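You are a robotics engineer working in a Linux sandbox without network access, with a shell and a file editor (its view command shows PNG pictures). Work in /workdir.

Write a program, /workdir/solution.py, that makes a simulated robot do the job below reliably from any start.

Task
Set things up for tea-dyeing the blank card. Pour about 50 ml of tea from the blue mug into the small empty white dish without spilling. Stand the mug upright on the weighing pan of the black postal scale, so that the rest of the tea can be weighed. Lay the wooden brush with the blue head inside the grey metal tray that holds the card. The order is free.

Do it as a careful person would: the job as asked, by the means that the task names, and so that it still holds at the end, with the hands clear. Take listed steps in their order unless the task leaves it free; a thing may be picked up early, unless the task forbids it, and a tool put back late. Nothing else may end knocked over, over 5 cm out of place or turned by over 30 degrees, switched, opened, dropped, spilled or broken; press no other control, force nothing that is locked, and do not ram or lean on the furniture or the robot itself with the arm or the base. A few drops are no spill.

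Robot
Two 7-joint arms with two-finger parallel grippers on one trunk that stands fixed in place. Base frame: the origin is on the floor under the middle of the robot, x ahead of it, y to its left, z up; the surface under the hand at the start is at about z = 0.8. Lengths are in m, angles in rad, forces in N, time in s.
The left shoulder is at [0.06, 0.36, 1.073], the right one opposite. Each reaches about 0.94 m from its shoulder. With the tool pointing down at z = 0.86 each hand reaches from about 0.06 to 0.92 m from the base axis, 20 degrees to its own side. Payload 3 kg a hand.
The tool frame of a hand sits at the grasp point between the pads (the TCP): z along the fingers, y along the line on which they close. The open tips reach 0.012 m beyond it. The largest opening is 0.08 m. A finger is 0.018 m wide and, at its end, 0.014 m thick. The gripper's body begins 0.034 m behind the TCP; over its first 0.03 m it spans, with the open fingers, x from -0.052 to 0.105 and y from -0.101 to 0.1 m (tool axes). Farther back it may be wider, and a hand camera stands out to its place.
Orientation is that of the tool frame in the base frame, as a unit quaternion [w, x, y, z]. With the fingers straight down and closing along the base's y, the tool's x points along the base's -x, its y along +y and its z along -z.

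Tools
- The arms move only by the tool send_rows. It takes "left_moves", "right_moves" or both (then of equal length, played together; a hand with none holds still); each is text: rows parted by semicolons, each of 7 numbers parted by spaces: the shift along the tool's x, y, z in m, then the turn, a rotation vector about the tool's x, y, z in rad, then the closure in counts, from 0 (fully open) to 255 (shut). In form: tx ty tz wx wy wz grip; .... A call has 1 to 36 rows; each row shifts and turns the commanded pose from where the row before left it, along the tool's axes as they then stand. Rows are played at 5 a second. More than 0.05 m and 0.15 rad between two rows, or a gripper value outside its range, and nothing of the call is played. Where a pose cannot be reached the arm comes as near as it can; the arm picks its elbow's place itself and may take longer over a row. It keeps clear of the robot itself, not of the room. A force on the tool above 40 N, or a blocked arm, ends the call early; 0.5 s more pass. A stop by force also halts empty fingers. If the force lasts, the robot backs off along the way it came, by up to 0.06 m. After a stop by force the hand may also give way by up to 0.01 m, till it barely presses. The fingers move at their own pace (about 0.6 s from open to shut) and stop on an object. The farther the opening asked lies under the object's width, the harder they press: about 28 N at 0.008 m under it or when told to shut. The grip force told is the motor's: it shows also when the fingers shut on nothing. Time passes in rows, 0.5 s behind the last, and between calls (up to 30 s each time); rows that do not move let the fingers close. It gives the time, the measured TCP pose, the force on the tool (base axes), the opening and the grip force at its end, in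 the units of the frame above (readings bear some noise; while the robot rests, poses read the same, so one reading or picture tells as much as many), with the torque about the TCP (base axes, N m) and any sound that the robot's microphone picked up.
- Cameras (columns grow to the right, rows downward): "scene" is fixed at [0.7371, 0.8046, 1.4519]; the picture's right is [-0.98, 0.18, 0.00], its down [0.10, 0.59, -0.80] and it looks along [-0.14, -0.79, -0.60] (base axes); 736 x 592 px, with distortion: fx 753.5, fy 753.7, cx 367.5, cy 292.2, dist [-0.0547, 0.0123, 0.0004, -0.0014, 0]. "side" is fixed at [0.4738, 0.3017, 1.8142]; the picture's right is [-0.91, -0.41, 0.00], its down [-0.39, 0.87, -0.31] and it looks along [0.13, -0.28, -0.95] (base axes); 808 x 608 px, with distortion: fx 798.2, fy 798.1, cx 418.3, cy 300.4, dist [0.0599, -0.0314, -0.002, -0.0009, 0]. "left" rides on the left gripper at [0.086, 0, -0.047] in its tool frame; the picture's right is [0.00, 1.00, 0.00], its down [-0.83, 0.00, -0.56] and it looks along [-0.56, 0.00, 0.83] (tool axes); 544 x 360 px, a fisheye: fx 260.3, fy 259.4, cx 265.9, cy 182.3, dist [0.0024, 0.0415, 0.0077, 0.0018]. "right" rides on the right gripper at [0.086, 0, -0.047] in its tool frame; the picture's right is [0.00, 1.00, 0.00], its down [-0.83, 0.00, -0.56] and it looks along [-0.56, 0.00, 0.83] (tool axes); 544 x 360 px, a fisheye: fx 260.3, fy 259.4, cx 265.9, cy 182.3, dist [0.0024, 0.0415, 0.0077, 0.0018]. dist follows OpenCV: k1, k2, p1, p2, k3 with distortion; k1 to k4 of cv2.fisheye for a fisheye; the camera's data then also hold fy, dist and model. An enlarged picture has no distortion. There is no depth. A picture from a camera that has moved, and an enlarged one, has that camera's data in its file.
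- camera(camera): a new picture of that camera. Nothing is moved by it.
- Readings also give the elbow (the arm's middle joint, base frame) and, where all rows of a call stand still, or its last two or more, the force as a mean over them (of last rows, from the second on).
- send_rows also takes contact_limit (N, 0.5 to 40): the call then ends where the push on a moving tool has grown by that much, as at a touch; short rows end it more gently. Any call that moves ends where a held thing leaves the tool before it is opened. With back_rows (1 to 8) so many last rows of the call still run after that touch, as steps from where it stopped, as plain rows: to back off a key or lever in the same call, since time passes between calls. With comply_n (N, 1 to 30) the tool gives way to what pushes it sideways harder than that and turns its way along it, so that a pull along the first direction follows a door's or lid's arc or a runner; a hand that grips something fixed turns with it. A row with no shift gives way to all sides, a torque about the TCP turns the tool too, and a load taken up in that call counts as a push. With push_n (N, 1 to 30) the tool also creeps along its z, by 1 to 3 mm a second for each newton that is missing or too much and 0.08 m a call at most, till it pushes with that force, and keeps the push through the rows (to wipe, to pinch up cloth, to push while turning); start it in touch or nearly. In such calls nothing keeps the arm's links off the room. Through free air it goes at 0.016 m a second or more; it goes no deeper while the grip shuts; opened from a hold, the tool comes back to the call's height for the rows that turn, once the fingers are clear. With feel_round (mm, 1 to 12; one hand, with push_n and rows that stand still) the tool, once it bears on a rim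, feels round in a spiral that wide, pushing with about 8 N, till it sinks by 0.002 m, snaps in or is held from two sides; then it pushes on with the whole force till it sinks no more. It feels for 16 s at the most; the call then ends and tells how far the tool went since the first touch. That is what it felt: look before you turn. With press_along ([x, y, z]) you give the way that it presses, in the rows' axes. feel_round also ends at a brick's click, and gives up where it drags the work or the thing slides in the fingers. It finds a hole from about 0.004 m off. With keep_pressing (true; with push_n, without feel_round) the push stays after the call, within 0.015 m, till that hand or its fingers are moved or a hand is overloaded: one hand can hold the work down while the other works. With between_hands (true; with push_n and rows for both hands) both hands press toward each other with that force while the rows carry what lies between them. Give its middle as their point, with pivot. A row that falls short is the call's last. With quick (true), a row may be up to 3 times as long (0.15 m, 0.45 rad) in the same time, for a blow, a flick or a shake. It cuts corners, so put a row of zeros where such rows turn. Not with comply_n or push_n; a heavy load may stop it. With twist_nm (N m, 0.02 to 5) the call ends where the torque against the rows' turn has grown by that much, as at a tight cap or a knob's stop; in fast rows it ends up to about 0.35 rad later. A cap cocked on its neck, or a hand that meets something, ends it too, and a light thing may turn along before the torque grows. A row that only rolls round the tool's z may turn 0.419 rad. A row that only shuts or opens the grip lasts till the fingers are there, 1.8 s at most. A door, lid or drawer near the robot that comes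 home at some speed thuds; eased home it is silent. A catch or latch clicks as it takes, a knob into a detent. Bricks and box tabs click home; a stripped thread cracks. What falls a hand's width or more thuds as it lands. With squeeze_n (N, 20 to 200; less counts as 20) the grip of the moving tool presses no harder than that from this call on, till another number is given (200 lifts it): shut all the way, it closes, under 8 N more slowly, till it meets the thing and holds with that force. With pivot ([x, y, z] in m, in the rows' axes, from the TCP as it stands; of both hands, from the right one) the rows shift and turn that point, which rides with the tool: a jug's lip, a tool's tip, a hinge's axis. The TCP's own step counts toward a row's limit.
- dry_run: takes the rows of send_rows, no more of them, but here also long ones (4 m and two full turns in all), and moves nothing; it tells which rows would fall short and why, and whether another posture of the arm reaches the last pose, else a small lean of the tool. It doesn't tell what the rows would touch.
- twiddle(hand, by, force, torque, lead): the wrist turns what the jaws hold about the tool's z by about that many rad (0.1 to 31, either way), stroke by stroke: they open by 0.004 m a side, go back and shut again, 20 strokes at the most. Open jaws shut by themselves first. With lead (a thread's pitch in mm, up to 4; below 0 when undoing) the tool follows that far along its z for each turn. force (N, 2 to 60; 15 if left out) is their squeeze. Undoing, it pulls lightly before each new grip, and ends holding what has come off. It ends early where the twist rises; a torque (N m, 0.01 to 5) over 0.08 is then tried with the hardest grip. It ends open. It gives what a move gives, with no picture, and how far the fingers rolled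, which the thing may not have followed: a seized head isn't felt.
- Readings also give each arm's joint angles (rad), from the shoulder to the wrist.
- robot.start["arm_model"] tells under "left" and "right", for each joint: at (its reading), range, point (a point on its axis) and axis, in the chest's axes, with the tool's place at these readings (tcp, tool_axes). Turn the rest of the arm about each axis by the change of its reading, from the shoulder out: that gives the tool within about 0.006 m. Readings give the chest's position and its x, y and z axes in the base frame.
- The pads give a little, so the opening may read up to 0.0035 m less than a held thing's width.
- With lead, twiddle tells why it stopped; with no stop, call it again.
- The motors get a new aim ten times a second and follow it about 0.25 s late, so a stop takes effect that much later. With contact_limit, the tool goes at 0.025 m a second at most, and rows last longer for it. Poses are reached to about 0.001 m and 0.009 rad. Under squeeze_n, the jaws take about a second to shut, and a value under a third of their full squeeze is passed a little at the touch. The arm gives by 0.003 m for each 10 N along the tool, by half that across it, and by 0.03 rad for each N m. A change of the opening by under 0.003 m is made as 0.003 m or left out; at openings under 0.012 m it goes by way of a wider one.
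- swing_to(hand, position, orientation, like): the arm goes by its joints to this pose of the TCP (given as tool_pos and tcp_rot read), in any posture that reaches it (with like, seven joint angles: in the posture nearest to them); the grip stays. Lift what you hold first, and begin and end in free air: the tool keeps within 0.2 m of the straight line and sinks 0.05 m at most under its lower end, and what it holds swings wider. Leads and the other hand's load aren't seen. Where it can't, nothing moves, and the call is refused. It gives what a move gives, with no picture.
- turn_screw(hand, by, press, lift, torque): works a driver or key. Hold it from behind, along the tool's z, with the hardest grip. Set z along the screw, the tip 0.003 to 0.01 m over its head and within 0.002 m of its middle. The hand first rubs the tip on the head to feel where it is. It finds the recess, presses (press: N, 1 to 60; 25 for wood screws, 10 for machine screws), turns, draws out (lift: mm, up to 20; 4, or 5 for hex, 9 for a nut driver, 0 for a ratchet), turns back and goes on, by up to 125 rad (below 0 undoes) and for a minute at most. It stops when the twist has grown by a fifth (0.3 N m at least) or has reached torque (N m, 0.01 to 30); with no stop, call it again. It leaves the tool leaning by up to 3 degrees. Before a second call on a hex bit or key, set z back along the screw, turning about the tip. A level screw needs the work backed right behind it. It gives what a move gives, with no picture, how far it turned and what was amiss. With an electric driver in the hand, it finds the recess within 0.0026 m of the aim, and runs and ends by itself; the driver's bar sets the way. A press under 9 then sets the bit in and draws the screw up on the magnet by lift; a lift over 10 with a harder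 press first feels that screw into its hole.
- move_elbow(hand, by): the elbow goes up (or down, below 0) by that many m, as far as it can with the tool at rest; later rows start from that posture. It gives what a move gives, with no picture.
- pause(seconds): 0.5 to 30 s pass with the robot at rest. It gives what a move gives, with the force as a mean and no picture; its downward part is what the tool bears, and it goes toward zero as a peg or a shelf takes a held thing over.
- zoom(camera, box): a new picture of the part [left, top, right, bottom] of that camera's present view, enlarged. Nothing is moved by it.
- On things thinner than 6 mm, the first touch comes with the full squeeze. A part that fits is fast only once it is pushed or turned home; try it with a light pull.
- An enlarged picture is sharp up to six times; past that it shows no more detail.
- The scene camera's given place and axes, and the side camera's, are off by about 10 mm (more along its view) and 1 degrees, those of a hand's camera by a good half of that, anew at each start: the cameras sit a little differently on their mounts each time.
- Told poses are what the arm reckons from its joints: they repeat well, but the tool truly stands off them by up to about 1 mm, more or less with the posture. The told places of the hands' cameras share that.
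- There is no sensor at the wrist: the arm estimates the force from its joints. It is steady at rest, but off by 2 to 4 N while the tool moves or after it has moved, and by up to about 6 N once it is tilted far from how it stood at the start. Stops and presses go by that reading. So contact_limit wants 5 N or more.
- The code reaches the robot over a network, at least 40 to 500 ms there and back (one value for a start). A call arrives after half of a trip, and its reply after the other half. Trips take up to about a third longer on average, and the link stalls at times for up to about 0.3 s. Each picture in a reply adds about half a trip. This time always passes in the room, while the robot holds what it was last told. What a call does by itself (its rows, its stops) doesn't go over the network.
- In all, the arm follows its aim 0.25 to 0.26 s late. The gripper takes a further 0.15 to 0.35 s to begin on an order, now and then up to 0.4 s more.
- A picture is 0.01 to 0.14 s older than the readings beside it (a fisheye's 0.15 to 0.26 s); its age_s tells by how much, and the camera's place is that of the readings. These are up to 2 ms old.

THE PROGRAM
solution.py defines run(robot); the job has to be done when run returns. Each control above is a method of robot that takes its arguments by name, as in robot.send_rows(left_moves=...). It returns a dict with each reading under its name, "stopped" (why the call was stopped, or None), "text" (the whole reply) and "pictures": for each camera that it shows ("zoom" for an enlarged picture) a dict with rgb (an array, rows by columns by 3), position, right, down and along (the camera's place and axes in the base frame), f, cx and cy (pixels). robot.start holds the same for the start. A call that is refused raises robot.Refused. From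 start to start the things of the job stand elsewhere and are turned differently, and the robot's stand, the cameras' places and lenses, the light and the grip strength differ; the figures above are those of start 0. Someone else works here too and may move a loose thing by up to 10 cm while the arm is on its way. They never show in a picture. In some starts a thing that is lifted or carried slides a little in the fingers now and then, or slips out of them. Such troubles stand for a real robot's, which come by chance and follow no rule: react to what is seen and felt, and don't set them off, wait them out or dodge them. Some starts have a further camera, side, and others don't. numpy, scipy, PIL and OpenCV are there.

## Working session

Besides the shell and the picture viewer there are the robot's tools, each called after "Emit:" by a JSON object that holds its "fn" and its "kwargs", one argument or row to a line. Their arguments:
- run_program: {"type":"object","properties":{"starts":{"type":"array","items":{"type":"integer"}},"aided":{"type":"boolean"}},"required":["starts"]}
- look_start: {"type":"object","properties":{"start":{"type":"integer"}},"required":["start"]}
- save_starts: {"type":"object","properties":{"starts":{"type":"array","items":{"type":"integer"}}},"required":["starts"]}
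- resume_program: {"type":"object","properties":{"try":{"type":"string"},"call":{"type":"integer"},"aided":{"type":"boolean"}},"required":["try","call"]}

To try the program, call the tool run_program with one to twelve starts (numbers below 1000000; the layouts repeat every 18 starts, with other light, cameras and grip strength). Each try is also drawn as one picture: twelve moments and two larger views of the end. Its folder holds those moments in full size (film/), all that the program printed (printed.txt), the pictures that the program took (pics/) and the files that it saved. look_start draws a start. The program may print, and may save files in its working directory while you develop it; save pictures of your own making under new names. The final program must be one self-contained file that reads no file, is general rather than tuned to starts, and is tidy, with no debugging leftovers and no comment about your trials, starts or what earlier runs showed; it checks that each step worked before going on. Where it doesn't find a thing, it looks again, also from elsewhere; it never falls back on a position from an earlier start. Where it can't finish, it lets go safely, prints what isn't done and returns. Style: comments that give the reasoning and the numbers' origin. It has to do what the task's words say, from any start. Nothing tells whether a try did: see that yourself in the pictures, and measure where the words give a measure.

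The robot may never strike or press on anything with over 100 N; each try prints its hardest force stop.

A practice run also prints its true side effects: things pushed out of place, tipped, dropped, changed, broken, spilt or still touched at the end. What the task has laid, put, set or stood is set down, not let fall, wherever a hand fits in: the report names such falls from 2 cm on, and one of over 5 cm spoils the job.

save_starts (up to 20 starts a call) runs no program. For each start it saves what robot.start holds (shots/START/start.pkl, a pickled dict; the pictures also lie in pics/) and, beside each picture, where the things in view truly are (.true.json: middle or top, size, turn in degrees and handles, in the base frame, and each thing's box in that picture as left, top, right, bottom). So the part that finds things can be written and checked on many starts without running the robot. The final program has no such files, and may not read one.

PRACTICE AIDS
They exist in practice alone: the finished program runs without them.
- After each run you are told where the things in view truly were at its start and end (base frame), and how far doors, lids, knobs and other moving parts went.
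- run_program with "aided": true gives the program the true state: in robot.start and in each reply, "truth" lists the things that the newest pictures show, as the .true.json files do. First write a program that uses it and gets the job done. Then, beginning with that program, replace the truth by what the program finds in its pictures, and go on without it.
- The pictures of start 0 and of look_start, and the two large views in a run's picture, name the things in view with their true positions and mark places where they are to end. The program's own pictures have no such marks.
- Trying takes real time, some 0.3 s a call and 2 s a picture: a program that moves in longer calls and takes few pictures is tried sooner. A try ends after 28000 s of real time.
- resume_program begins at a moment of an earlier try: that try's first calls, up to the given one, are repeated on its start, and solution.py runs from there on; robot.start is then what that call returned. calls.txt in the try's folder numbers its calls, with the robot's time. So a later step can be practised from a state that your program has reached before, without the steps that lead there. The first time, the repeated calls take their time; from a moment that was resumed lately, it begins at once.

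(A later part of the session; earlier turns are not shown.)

Emit:
{"fn": "run_program", "kwargs": {
  "starts": [16203,3,1806,38,5408]
}}

```text
start 16203: the program ran to its end; ended at 196 s after 116 calls; force stops 0; side effects: none; picture: runs/062_start16203/film.png
truly, at the start (base frame, m): mug middle [0.801, 0.057, 0.847], turned -19.0 degrees; dye dish middle [0.58, 0.134, 0.815], turned -90.0 degrees; postal scale pan top [0.628, 0.274, 0.818], turned -90.0 degrees; paste brush middle [0.833, -0.129, 0.806], turned 156.0 degrees; dyeing tray top [0.61, -0.046, 0.802], turned -90.0 degrees; spray bottle trigger middle [0.83, -0.266, 0.98], turned to -0.0 degrees (shut 0.0, open 20.0); postal scale tare button middle [0.524, 0.219, 0.819], slid to -0.0 (shut 0.0, open 0.002); postal scale middle [0.61, 0.274, 0.809], turned -90.0 degrees; spray bottle middle [0.83, -0.297, 0.912], turned -90.0 degrees; bee seal die middle [0.55, 0.51, 0.844], turned -90.0 degrees; dyeing tray middle [0.61, -0.046, 0.807], turned -90.0 degrees; blank dyeing card middle [0.61, -0.046, 0.802], turned -87.0 degrees; wax pellet middle [0.629, 0.401, 0.805], turned -39.0 degrees; wax pellet middle [0.631, 0.423, 0.805], turned -56.0 degrees; wax pellet middle [0.651, 0.404, 0.805], turned 29.0 degrees; wax pellet middle [0.633, 0.442, 0.805], turned -73.0 degrees
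truly, at the end (base frame, m): mug middle [0.64, 0.259, 0.865], turned -35.0 degrees; dye dish middle [0.58, 0.134, 0.815], turned -90.0 degrees; postal scale pan top [0.628, 0.274, 0.818], turned -90.0 degrees; paste brush middle [0.601, -0.054, 0.808], turned -116.0 degrees; dyeing tray top [0.61, -0.046, 0.802], turned -90.0 degrees; bee seal die middle [0.55, 0.51, 0.844], turned -90.0 degrees; sponge middle [0.59, -0.35, 0.816]; stone tile middle [0.56, 0.62, 0.804], turned -90.0 degrees; wax pellet middle [0.631, 0.423, 0.805], turned -56.0 degrees; wax pellet middle [0.633, 0.442, 0.805], turned -73.0 degrees; wax pellet middle [0.629, 0.401, 0.805], turned -39.0 degrees; wax pellet middle [0.634, 0.457, 0.805], turned -90.0 degrees; postal scale tare button middle [0.524, 0.219, 0.819], slid to -0.0 (shut 0.0, open 0.002); wax pellet middle [0.647, 0.454, 0.805], turned -22.0 degrees; wax pellet middle [0.647, 0.439, 0.805], turned -5.0 degrees; wax pellet middle [0.649, 0.424, 0.805], turned 12.0 degrees
truly, parts that move: spray bottle trigger turns from 0 (shut) to 20 (open) degrees: -0 at the start, -0 to -0 on the way, -0 at the end; postal scale tare button slides from 0 (shut) to 2 (open) mm: -0 at the start, -0 to -0 on the way, -0 at the end; right supply cupboard door turns from 0 (shut) to 108 (open) degrees: 0 at the start, 0 to 0 on the way, 0 at the end

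start 3: the program ran to its end; ended at 212 s after 144 calls; force stops 0; side effects: spilled 50 ml or g; something was spilt; picture: runs/062_start3/film.png
truly, at the start (base frame, m): mug middle [0.801, 0.057, 0.847], turned -19.0 degrees; dye dish middle [0.58, 0.134, 0.815], turned -90.0 degrees; postal scale pan top [0.628, 0.274, 0.818], turned -90.0 degrees; paste brush middle [0.833, -0.129, 0.806], turned 156.0 degrees; dyeing tray top [0.61, -0.046, 0.802], turned -90.0 degrees; postal scale tare button middle [0.524, 0.219, 0.819], slid to -0.0 (shut 0.0, open 0.002); postal scale middle [0.61, 0.274, 0.809], turned -90.0 degrees; spray bottle trigger middle [0.83, -0.266, 0.98], turned to -0.0 degrees (shut 0.0, open 20.0); wax pellet middle [0.629, 0.401, 0.805], turned -39.0 degrees; sponge middle [0.59, -0.35, 0.816]; wax pellet middle [0.651, 0.404, 0.805], turned 29.0 degrees; wax pellet middle [0.631, 0.423, 0.805], turned -56.0 degrees; wax pellet middle [0.669, 0.406, 0.805], turned 97.0 degrees; wax pellet middle [0.649, 0.424, 0.805], turned 12.0 degrees; spray bottle middle [0.83, -0.297, 0.912], turned -90.0 degrees; wax pellet middle [0.633, 0.442, 0.805], turned -73.0 degrees
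truly, at the end (base frame, m): mug middle [0.64, 0.262, 0.865], turned -34.0 degrees; dye dish middle [0.614, 0.103, 0.815], turned -115.0 degrees; postal scale pan top [0.628, 0.274, 0.818], turned -90.0 degrees; paste brush middle [0.605, -0.057, 0.808], turned -117.0 degrees; dyeing tray top [0.611, -0.055, 0.802], turned -91.0 degrees; bee seal die middle [0.55, 0.51, 0.844], turned -90.0 degrees; sponge middle [0.59, -0.35, 0.816]; stone tile middle [0.56, 0.62, 0.804], turned -90.0 degrees; wax pellet middle [0.631, 0.423, 0.805], turned -56.0 degrees; wax pellet middle [0.633, 0.442, 0.805], turned -73.0 degrees; wax pellet middle [0.629, 0.401, 0.805], turned -39.0 degrees; wax pellet middle [0.634, 0.457, 0.805], turned -90.0 degrees; postal scale tare button middle [0.524, 0.219, 0.819], slid to -0.0 (shut 0.0, open 0.002); wax pellet middle [0.647, 0.454, 0.805], turned -22.0 degrees; wax pellet middle [0.647, 0.439, 0.805], turned -5.0 degrees; wax pellet middle [0.649, 0.424, 0.805], turned 12.0 degrees
truly, parts that move: postal scale tare button slides from 0 (shut) to 2 (open) mm: -0 at the start, -0 to -0 on the way, -0 at the end; spray bottle trigger turns from 0 (shut) to 20 (open) degrees: -0 at the start, -0 to -0 on the way, -0 at the end; right supply cupboard door turns from 0 (shut) to 108 (open) degrees: 0 at the start, 0 to 0 on the way, 0 at the end

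start 1806: the program ran to its end; ended at 181 s after 126 calls; force stops 0; side effects: none; picture: runs/062_start1806/film.png
truly, at the start (base frame, m): mug middle [0.813, -0.008, 0.847], turned -162.0 degrees; dye dish middle [0.53, 0.018, 0.815], turned -90.0 degrees; postal scale pan top [0.578, 0.158, 0.818], turned -90.0 degrees; paste brush middle [0.764, -0.216, 0.806], turned -57.0 degrees; dyeing tray top [0.56, -0.162, 0.802], turned -90.0 degrees; spray bottle trigger middle [0.78, -0.382, 0.98], turned to -0.0 degrees (shut 0.0, open 20.0); postal scale tare button middle [0.474, 0.103, 0.819], slid to -0.0 (shut 0.0, open 0.002); postal scale middle [0.56, 0.158, 0.809], turned -90.0 degrees; sponge middle [0.54, -0.35, 0.816]; spray bottle middle [0.78, -0.412, 0.912], turned -90.0 degrees; dyeing tray middle [0.56, -0.162, 0.807], turned -90.0 degrees; blank dyeing card middle [0.56, -0.162, 0.802], turned -87.0 degrees; wax pellet middle [0.579, 0.401, 0.805], turned -39.0 degrees; wax pellet middle [0.601, 0.404, 0.805], turned 29.0 degrees; wax pellet middle [0.581, 0.423, 0.805], turned -56.0 degrees; wax pellet middle [0.619, 0.406, 0.805], turned 97.0 degrees
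truly, at the end (base frame, m): mug middle [0.565, 0.143, 0.865], turned -128.0 degrees; dye dish middle [0.53, 0.018, 0.815], turned -90.0 degrees; postal scale pan top [0.578, 0.158, 0.818], turned -90.0 degrees; paste brush middle [0.557, -0.164, 0.808], turned -65.0 degrees; dyeing tray top [0.56, -0.162, 0.802], turned -90.0 degrees; bee seal die middle [0.5, 0.51, 0.844], turned -90.0 degrees; sponge middle [0.54, -0.35, 0.816]; stone tile middle [0.51, 0.62, 0.804], turned -90.0 degrees; wax pellet middle [0.597, 0.454, 0.805], turned -22.0 degrees; wax pellet middle [0.597, 0.439, 0.805], turned -5.0 degrees; wax pellet middle [0.599, 0.424, 0.805], turned 12.0 degrees; wax pellet tray middle [0.6, 0.43, 0.806], turned -90.0 degrees; wax pellet middle [0.601, 0.404, 0.805], turned 29.0 degrees; dyeing tray middle [0.56, -0.162, 0.807], turned -90.0 degrees; blank dyeing card middle [0.56, -0.162, 0.802], turned -87.0 degrees; wax pellet middle [0.622, 0.455, 0.805], turned 46.0 degrees
truly, parts that move: spray bottle trigger turns from 0 (shut) to 20 (open) degrees: -0 at the start, -0 to -0 on the way, -0 at the end; postal scale tare button slides from 0 (shut) to 2 (open) mm: -0 at the start, -0 to -0 on the way, -0 at the end; right supply cupboard door turns from 0 (shut) to 108 (open) degrees: 0 at the start, 0 to 0 on the way, 0 at the end

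start 38: the program ran to its end; ended at 228 s after 131 calls; force stops 0; side effects: none; picture: runs/062_start38/film.png
truly, at the start (base frame, m): mug middle [0.824, 0.059, 0.847], turned -66.0 degrees; dye dish middle [0.629, 0.007, 0.815], turned 94.0 degrees; postal scale pan top [0.615, 0.17, 0.818], turned -90.0 degrees; paste brush middle [0.801, -0.206, 0.806], turned -74.0 degrees; dyeing tray top [0.545, -0.185, 0.802], turned 83.0 degrees; dyeing tray middle [0.545, -0.185, 0.807], turned 83.0 degrees; blank dyeing card middle [0.545, -0.185, 0.802], turned 86.0 degrees; postal scale tare button middle [0.511, 0.115, 0.819], slid to -0.0 (shut 0.0, open 0.002); sponge middle [0.54, -0.4, 0.816]; postal scale middle [0.597, 0.17, 0.809], turned -90.0 degrees; wax pellet middle [0.579, 0.351, 0.805], turned -39.0 degrees; bee seal die middle [0.5, 0.46, 0.844], turned -90.0 degrees; wax pellet middle [0.601, 0.354, 0.805], turned 29.0 degrees; wax pellet middle [0.581, 0.373, 0.805], turned -56.0 degrees; wax pellet middle [0.599, 0.374, 0.805], turned 12.0 degrees; wax pellet middle [0.619, 0.356, 0.805], turned 97.0 degrees
truly, at the end (base frame, m): mug middle [0.621, 0.151, 0.865], turned -62.0 degrees; dye dish middle [0.629, 0.007, 0.815], turned 94.0 degrees; postal scale pan top [0.615, 0.17, 0.818], turned -90.0 degrees; paste brush middle [0.539, -0.186, 0.808], turned 57.0 degrees; dyeing tray top [0.545, -0.186, 0.802], turned 83.0 degrees; bee seal die middle [0.5, 0.46, 0.844], turned -90.0 degrees; sponge middle [0.54, -0.4, 0.816]; stone tile middle [0.51, 0.57, 0.804], turned -90.0 degrees; dyeing tray middle [0.545, -0.186, 0.807], turned 83.0 degrees; blank dyeing card middle [0.545, -0.185, 0.802], turned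 86.0 degrees; wax pellet middle [0.584, 0.407, 0.805], turned -90.0 degrees; wax pellet middle [0.583, 0.392, 0.805], turned -73.0 degrees; wax pellet middle [0.581, 0.373, 0.805], turned -56.0 degrees; wax pellet middle [0.597, 0.404, 0.805], turned -22.0 degrees; wax pellet middle [0.579, 0.351, 0.805], turned -39.0 degrees; wax pellet middle [0.597, 0.389, 0.805], turned -5.0 degrees
truly, parts that move: postal scale tare button slides from 0 (shut) to 2 (open) mm: -0 at the start, -0 to -0 on the way, -0 at the end; spray bottle trigger turns from 0 (shut) to 20 (open) degrees: -0 at the start, -0 to -0 on the way, -0 at the end; right supply cupboard door turns from 0 (shut) to 108 (open) degrees: 0 at the start, 0 to 0 on the way, 0 at the end

start 5408: the program ran to its end; ended at 1016 s after 398 calls; force stops 0; side effects: none; picture: runs/062_start5408/film.png
truly, at the start (base frame, m): mug middle [0.756, 0.221, 0.847], turned -22.0 degrees; dye dish middle [0.53, 0.129, 0.815], turned -90.0 degrees; postal scale pan top [0.578, 0.269, 0.818], turned -90.0 degrees; paste brush middle [0.6, -0.255, 0.806], turned 178.0 degrees; dyeing tray top [0.679, -0.058, 0.802], turned 2.0 degrees; spray bottle trigger middle [0.78, -0.27, 0.98], turned to -0.0 degrees (shut 0.0, open 20.0); postal scale tare button middle [0.474, 0.214, 0.819], slid to -0.0 (shut 0.0, open 0.002); spray bottle middle [0.78, -0.301, 0.912], turned -90.0 degrees; postal scale middle [0.56, 0.269, 0.809], turned -90.0 degrees; wax pellet middle [0.579, 0.401, 0.805], turned -39.0 degrees; wax pellet middle [0.601, 0.404, 0.805], turned 29.0 degrees; sponge middle [0.54, -0.35, 0.816]; wax pellet middle [0.581, 0.423, 0.805], turned -56.0 degrees; wax pellet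 middle [0.619, 0.406, 0.805], turned 97.0 degrees; wax pellet middle [0.599, 0.424, 0.805], turned 12.0 degrees; bee seal die middle [0.5, 0.51, 0.844], turned -90.0 degrees
truly, at the end (base frame, m): mug middle [0.613, 0.052, 0.856], turned -25.0 degrees; dye dish middle [0.53, 0.129, 0.815], turned -90.0 degrees; postal scale pan top [0.578, 0.269, 0.818], turned -90.0 degrees; paste brush middle [0.675, -0.069, 0.808], turned -152.0 degrees; dyeing tray top [0.679, -0.062, 0.802], turned 3.0 degrees; bee seal die middle [0.5, 0.51, 0.844], turned -90.0 degrees; sponge middle [0.54, -0.35, 0.816]; wax pellet middle [0.581, 0.423, 0.805], turned -56.0 degrees; wax pellet middle [0.583, 0.442, 0.805], turned -73.0 degrees; wax pellet middle [0.584, 0.457, 0.805], turned -90.0 degrees; wax pellet middle [0.579, 0.401, 0.805], turned -39.0 degrees; stone tile middle [0.51, 0.62, 0.804], turned -90.0 degrees; wax pellet middle [0.597, 0.454, 0.805], turned -22.0 degrees; wax pellet middle [0.597, 0.439, 0.805], turned -5.0 degrees; wax pellet middle [0.599, 0.424, 0.805], turned 12.0 degrees; wax pellet tray middle [0.6, 0.43, 0.806], turned -90.0 degrees
truly, parts that move: spray bottle trigger turns from 0 (shut) to 20 (open) degrees: -0 at the start, -0 to -0 on the way, -0 at the end; postal scale tare button slides from 0 (shut) to 2 (open) mm: -0 at the start, -0 to -0 on the way, -0 at the end; right supply cupboard door turns from 0 (shut) to 108 (open) degrees: 0 at the start, 0 to 0 on the way, 0 at the end
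Trouble: not found: mug
Trouble: not found: mug
Trouble: not found: mug
Trouble: not found: mug
Trouble: not found: mug
Not done: 50 ml of tea are not poured; the mug is not on the scale
```

```bash
cd /workdir; for s in 3 5408 16203; do echo "== $s"; grep -v "^mugfit" runs/062_start$s/log.txt | cut -c1-200 | head -64; done
```

```text
== 3
dish [0.576 0.136 0.83 ] 0.63 0.45 1.0
wall 0.928 scale (0.606 0.272 0) tray (0.606 -0.046 -90) dish (0.576 0.136 0) mug (0.784 0.062 -16) brush (0.836 -0.131 156) ['purple(0.824 -0.299 0)', 'green(0.589 -0.348 0)', 'red(0.644 0.425 0)', '
dish [0.579 0.149 0.83 ] 0.69 0.15 1.0
dish [0.581 0.127 0.83 ] 0.83 0.35 1.0
pinch left 0.42 [0.784 0.024 0.879] [ 0.1  0.  -1. ] True
again mug (array([0.7855, 0.0607, 0.895 ]), -8, 0.91)
rim [0.7854 0.0629 0.894 ] 0.78
level 0.0405 0.064
volume 177.3 poured 0.0
pinch left 0.11 [0.785 0.025 0.879] [ 0.1  0.  -1. ] True
pinched 0.0053
  held 31.7 [-37.    1.8 -15.1] [-2.3  2.1] 0.005
leg 33.9 0.052 [ 0.744 -0.004  0.907] 0.0047
  held 33.9 [-36.    2.9 -13.5] [ 0.2 -1.2] 0.0047
leg 36.6 0.117 [ 0.629 -0.026  0.909] 0.0047
  held 36.6 [-36.6   2.  -13.6] [ 0.2 -0.3] 0.0047
leg 39.3 0.117 [0.523 0.018 0.924] 0.0047
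  held 39.3 [-36.7   2.7 -12.9] [-0.2  0.4] 0.0047
dish [0.578 0.131 0.83 ] 0.72 0.43 0.66
  held 44.1 [-36.2   1.8 -13.6] [-38.7  -0.3] 0.0047
pour 44.1 [42.9 60.8  1.5]
  held 52.9 [-36.1   2.2 -13.5] [ 0.3 -0.4] 0.0047
leg 55.1 0.0 [0.522 0.018 0.924] 0.0047
  held 55.1 [-36.    1.3 -14.2] [-0.1 -0.1] 0.0047
leg 58.0 0.121 [0.57  0.128 0.924] 0.0047
  held 58.0 [-35.7   0.7 -14.5] [ 0.3 -0.1] 0.0047
leg 60.9 0.121 [0.618 0.236 0.911] 0.0047
  held 60.9 [-36.4   1.6 -13.6] [-0.1  0.5] 0.0047
there [-0.002  0.002  0.   ] 0.82 [-0.002  0.002  0.   ] 0.82
stopped left 64.5 stopped in row 12 (left hand): the force on the tool changed by as much as was asked; the commanded pose now lies on the row's line, as far along as t [0.6186 0.2363 0.8995] [1.5, 1.
set [0.6258 0.2721 0.913 ] [1.5, 1.0, -2.6] 0.0047
again mug (array([0.6271, 0.2695, 0.913 ]), -24, 0.97)
rim [0.627  0.2723 0.9121] 0.68
level 0.0553 0.045
volume 122.8 poured 54.5
again scale (array([0.6  , 0.274, 0.818]), 0, 0.7)
again brush (array([ 0.8367, -0.1308,  0.808 ]), 157, 1.86)
space [ 0.8367 -0.1308  0.8082] 157 ends [0. 0.]
grasp right 0.79 [ 0.814 -0.121  0.814] yaw -23 pitch 0.1 0.048 along 0.025
detour [0.013 0.017 0.017 0.019]
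shows wood 24 0.0
again brush (array([ 0.8265, -0.0317,  0.808 ]), 158, 1.57)
again brush (array([ 0.8268, -0.0317,  0.808 ]), 158, 1.86)
space [ 0.8284 -0.0316  0.808 ] 158 ends [0. 0.]
grasp right 0.93 [ 0.805 -0.022  0.814] yaw -22 pitch 0.2 0.048 along 0.025
shows wood 24 1.0
shows blue 24 1.0
stopped right 107.6 stopped in row 9 (right hand): the force on the tool changed by as much as was asked; the commanded pose now lies on the row's line, as far along as t [ 0.8053 -0.0222  0.814 ] [-1
touch [ 0.     -0.0011  0.0012] 0.006 [-1.2, 1.6, 2.7]
shut 0.0223
  lies [3.  0.5 0. ] 1.0 0.21
leg 113.7 0.0 [ 0.805 -0.023  0.836] 0.0223
  hangs 113.7 [0. 0. 0.] [-1.  0.] 0.27 -2 0.0223
leg 115.4 0.031 [ 0.786 -0.027  0.85 ] 0.0223
  hangs 115.4 [-2.  0. -1.] [0. 0.] 0.29 -2 0.0223
leg 117.7 0.057 [ 0.752 -0.034  0.85 ] 0.0223
  hangs 117.7 [0. 0. 0.] [-1. -1.] 0.25 -2 0.0223
leg 119.9 0.057 [ 0.719 -0.04   0.85 ] 0.0223
  hangs 119.9 [0. 0. 0.] [-1. -1.] 0.23 -2 0.0223
leg 122.2 0.057 [ 0.686 -0.048  0.85 ] 0.0223
  hangs 122.2 [0. 0. 0.] [-1. -1.] 0.21 -2 0.0223
leg 124.5 0.057 [ 0.656 -0.055  0.85 ] 0.0223
  hangs 124.5 [0. 0. 0.] [-1. -1.] 0.21 -2 0.0223
leg 126.8 0.057 [ 0.626 -0.061  0.85 ] 0.0223
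== 5408
dish [0.531 0.13  0.83 ] 0.63 0.43 1.0
wall 0.880 scale (0.558 0.268 0) tray (0.676 -0.058 2) dish (0.531 0.130 0) mug (0.742 0.228 -20) brush (0.607 -0.254 179) ['purple(0.778 -0.303 0)', 'green(0.541 -0.347 0)', 'red(0.599 0.426 0)', 'ti
dish [0.525 0.129 0.83 ] 0.7 0.36 1.0
dish [0.533 0.131 0.83 ] 0.48 0.41 0.45
pinch left 0.37 [0.742 0.19  0.879] [ 0.1  0.  -1. ] True
again mug (array([0.7423, 0.2274, 0.895 ]), -20, 0.79)
rim [0.7404 0.2281 0.8954] 0.95
level 0.0398 0.071
volume 180.1 poured 0.0
pinch left 0.1 [0.74  0.19  0.879] [ 0.1  0.  -1. ] True
pinched 0.0049
  held 28.2 [-36.6   2.  -16.4] [-2.   1.1] 0.0049
leg 30.7 0.095 [0.7   0.107 0.891] 0.0049
  held 30.7 [-37.1   2.2 -16.4] [-0.   0.3] 0.0049
leg 33.1 0.095 [0.63  0.046 0.906] 0.0043
  held 33.1 [-36.7   2.1 -13.5] [-0.7 -3.1] 0.0043
leg 35.1 0.069 [0.566 0.021 0.924] 0.0043
  held 35.1 [-36.9   1.8 -13.9] [ 0.5 -0.1] 0.0043
leg 37.5 0.093 [0.472 0.016 0.924] 0.0043
  held 37.5 [-36.8   1.5 -11. ] [-0.1 -2.3] 0.0043
dish [0.53  0.127 0.83 ] 0.69 0.42 0.63
  held 42.3 [-36.4   1.8  -3.7] [-37.9  -0.2] 0.0041
leg 47.9 0.0 [0.472 0.015 0.935] 0.0043
leg 49.2 0.023 [0.493 0.003 0.918] 0.0043
leg 51.4 0.09 [ 0.577 -0.005  0.919] 0.0043
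leg 53.5 0.09 [0.613 0.076 0.905] 0.0041
stopped left 56.1 stopped in row 10 (left hand): the force on the tool changed by as much as was asked; the commanded pose now lies on the row's line, as far along as t [0.6127 0.0754 0.8949] [-0.2, 0
set [0.6303 0.1073 0.8988] [-0.2, 0.1, -2.0] 0.0041
again mug (array([0.6281, 0.0989, 0.895 ]), -56, 0.85)
rim [0.6256 0.0972 0.8954] 0.88
level 0.04 0.091
volume 179.2 poured 0.0
pinch left 0.18 [0.613 0.061 0.879] [ 0.09 -0.03 -1.  ] True
pinched 0.0061
  held 71.5 [-37.2   3.  -15.8] [-2.3  1.4] 0.0058
leg 73.3 0.023 [0.6   0.044 0.906] 0.0058
  held 73.3 [-37.2   3.1 -15.7] [0.  0.4] 0.0058
leg 75.5 0.065 [0.547 0.01  0.922] 0.0055
  held 75.5 [-38.6   1.9   7.1] [-7.6 -3.4] 0.0055
leg 77.4 0.0 [0.546 0.008 0.946] 0.0055
stopped left 79.2 stopped in row 7 (left hand): the held thing left the tool; the commanded pose is now the measured one [0.6092 0.0584 0.9192] [-0.1, -1.2, 0.0]
leg 79.2 0.091 [0.609 0.058 0.919] 0.0
set [0.6243 0.094  0.9121] [-0.1, -1.2, 0.0] 0.0
again mug None
again mug None
wall 0.880 scale (0.560 0.268 0) tray (0.674 -0.060 4) dish None mug None brush (0.605 -0.254 179) ['purple(0.778 -0.302 0)', 'green(0.541 -0.346 0)', 'red(0.599 0.426 0)', 'tin(0.790 0.350 0)']
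wall 0.880 scale (0.560 0.268 0) tray (0.676 -0.062 3) dish None mug None brush (0.605 -0.254 179) ['purple(0.778 -0.302 0)', 'green(0.542 -0.348 0)', 'red(0.600 0.426 0)', 'tin(0.790 0.350 0)']
wall 0.880 scale (0.560 0.268 0) tray (0.678 -0.062 3) dish None mug (0.541 -0.273 -96) brush (0.605 -0.254 179) ['purple(0.778 -0.303 0)', 'green(0.542 -0.349 0)', 'red(0.616 0.025 0)', 'tin(0.790 0.
pinch right 0.5 [ 0.507 -0.257  0.879] [ 0.08  0.18 -0.98] True
again mug None
again mug None
wall 0.880 scale (0.560 0.268 0) tray (0.674 -0.060 4) dish None mug None brush (0.607 -0.254 179) ['purple(0.777 -0.303 0)', 'green(0.541 -0.346 0)', 'red(0.598 0.427 0)', 'tin(0.790 0.350 0)']
wall 0.880 scale (0.560 0.268 0) tray (0.676 -0.062 3) dish None mug None brush (0.606 -0.254 179) ['purple(0.779 -0.302 0)', 'green(0.542 -0.348 0)', 'red(0.599 0.427 0)', 'tin(0.790 0.350 0)']
wall 0.880 scale (0.560 0.268 0) tray (0.678 -0.062 3) dish None mug (0.540 -0.276 132) brush (0.605 -0.254 179) ['purple(0.779 -0.305 0)', 'green(0.542 -0.349 0)', 'red(0.615 0.025 0)', 'tin(0.790 0.
pinch right 0.33 [ 0.55  -0.239  0.879] [ 0.19 -0.05 -0.98] True
again mug None
again mug None
wall 0.880 scale (0.560 0.268 0) tray (0.674 -0.060 4) dish None mug None brush (0.605 -0.255 179) ['purple(0.777 -0.303 0)', 'green(0.541 -0.346 0)', 'red(0.598 0.427 0)', 'tin(0.790 0.350 0)']
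wall 0.880 scale (0.560 0.268 0) tray (0.676 -0.062 3) dish None mug None brush (0.606 -0.254 179) ['purple(0.777 -0.303 0)', 'green(0.542 -0.348 0)', 'red(0.599 0.427 0)', 'tin(0.790 0.350 0)']
wall 0.880 scale (0.560 0.268 0) tray (0.678 -0.062 3) dish None mug (0.541 -0.274 132) brush (0.606 -0.254 179) ['purple(0.778 -0.302 0)', 'green(0.542 -0.349 0)', 'red(0.616 0.025 0)', 'tin(0.790 0.
pinch right 0.33 [ 0.551 -0.237  0.879] [ 0.19 -0.05 -0.98] True
again mug None
again mug None
wall 0.880 scale (0.560 0.268 0) tray (0.674 -0.060 4) dish None mug None brush (0.606 -0.254 179) ['purple(0.778 -0.303 0)', 'green(0.542 -0.346 0)', 'red(0.599 0.427 0)', 'tin(0.790 0.350 0)']
== 16203
dish [0.576 0.134 0.83 ] 0.72 0.42 1.0
wall 0.928 scale (0.606 0.272 0) tray (0.604 -0.046 -90) dish (0.576 0.134 0) mug (0.783 0.061 -16) brush (0.837 -0.133 156) ['purple(0.823 -0.297 0)', 'green(0.588 -0.349 0)', 'red(0.647 0.425 0)', '
dish [0.573 0.119 0.83 ] 0.69 0.17 1.0
dish [0.579 0.121 0.83 ] 0.83 0.39 1.0
pinch left 0.42 [0.783 0.023 0.879] [ 0.1  0.  -1. ] True
again mug (array([0.7832, 0.0616, 0.895 ]), -16, 0.78)
rim [0.7832 0.0634 0.8938] 0.92
level 0.0395 0.062
volume 181.0 poured 0.0
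pinch left 0.1 [0.783 0.025 0.879] [ 0.1  0.  -1. ] True
pinched 0.0057
  held 38.4 [-36.9  -0.1 -14.6] [-2.2  1.1] 0.0057
leg 41.4 0.051 [ 0.742 -0.004  0.907] 0.0057
  held 41.4 [-36.8  -1.4 -15.3] [ 0.1 -0.6] 0.0057
leg 44.8 0.115 [ 0.632 -0.027  0.907] 0.0057
  held 44.8 [-36.8  -1.5 -15. ] [0.2 0.2] 0.0057
leg 48.2 0.115 [0.526 0.016 0.923] 0.0052
  held 48.2 [-36.7  -2.3 -13. ] [ 0.  -0.1] 0.0052
dish [0.579 0.132 0.83 ] 0.77 0.53 0.59
  held 54.0 [-36.6  -2.  -10.4] [-38.   -1.4] 0.0047
pour 54.0 [42.  60.2  1.2]
  held 63.8 [-36.8  -0.8 -11.2] [-0.2  0.3] 0.0047
leg 67.0 0.0 [0.526 0.015 0.928] 0.0047
  held 67.0 [-37.   -1.2 -10.5] [ 0.  -0.1] 0.0047
leg 70.5 0.122 [0.573 0.126 0.927] 0.0044
  held 70.5 [-37.   -1.3  -6.9] [-0.4 -2.4] 0.0044
leg 74.1 0.122 [0.618 0.235 0.919] 0.0044
  held 74.1 [-36.9  -1.3  -3.2] [-0.1 -1.1] 0.0044
there [0.    0.002 0.   ] 0.84 [0.    0.002 0.   ] 0.84
stopped left 78.1 stopped in row 10 (left hand): the force on the tool changed by as much as was asked; the commanded pose now lies on the row's line, as far along as t [0.6185 0.2343 0.9096] [-0.4, -
set [0.6227 0.271  0.9125] [-0.4, -0.2, -2.4] 0.0044
again mug (array([0.6221, 0.2696, 0.913 ]), -36, 1.0)
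rim [0.6246 0.2694 0.9118] 0.82
level 0.0525 0.053
volume 133.0 poured 48.0
again scale (array([0.598, 0.274, 0.818]), 0, 0.71)
again brush (array([ 0.8359, -0.1306,  0.808 ]), 156, 1.86)
grasp right 0.73 [ 0.813 -0.121  0.812] yaw -24 pitch 0.0 0.048 along 0.025
shows wood 24 0.0
again brush (array([ 0.8194, -0.184 ,  0.808 ]), 161, 1.87)
again brush (array([ 0.8188, -0.1841,  0.808 ]), 161, 1.87)
grasp right 1.23 [ 0.795 -0.176  0.815] yaw -29 pitch 0.3 0.052 along 0.025
shows wood 24 1.0
shows blue 24 1.0
stopped right 122.9 stopped in row 9 (right hand): the force on the tool changed by as much as was asked; the commanded pose now lies on the row's line, as far along as t [ 0.7954 -0.1751  0.815 ] [0.
touch [ 0.0001 -0.      0.0012] 0.006 [2.5, 1.0, 1.2]
shut 0.0229
  lies [-6.  -1.5  0. ] 5.0 0.19
leg 130.9 0.0 [ 0.794 -0.175  0.836] 0.0229
  hangs 130.9 [-2.  0.  0.] [0. 0.] 0.17 0 0.0229
leg 133.4 0.034 [ 0.775 -0.168  0.851] 0.0229
  hangs 133.4 [2. 0. 0.] [0. 0.] 0.15 0 0.0229
leg 136.3 0.053 [ 0.746 -0.156  0.851] 0.0229
  hangs 136.3 [-2.  0. -1.] [0. 0.] 0.15 -2 0.0229
leg 139.3 0.053 [ 0.717 -0.144  0.85 ] 0.0229
  hangs 139.3 [-2.  0.  0.] [0. 0.] 0.2 0 0.0229
leg 142.1 0.053 [ 0.69  -0.131  0.851] 0.0229
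  hangs 142.1 [-2.  0. -1.] [0. 0.] 0.18 -2 0.0229
leg 145.0 0.053 [ 0.664 -0.118  0.851] 0.0229
  hangs 145.0 [0. 0. 0.] [ 0. -1.] 0.14 0 0.0229
leg 147.9 0.053 [ 0.64  -0.105  0.85 ] 0.0229
  hangs 147.9 [-2.  0.  0.] [0. 0.] 0.13 0 0.0229
leg 150.8 0.053 [ 0.615 -0.09   0.851] 0.0229
  hangs 150.8 [-2.  0.  0.] [ 0. -1.] 0.12 0 0.0229
```

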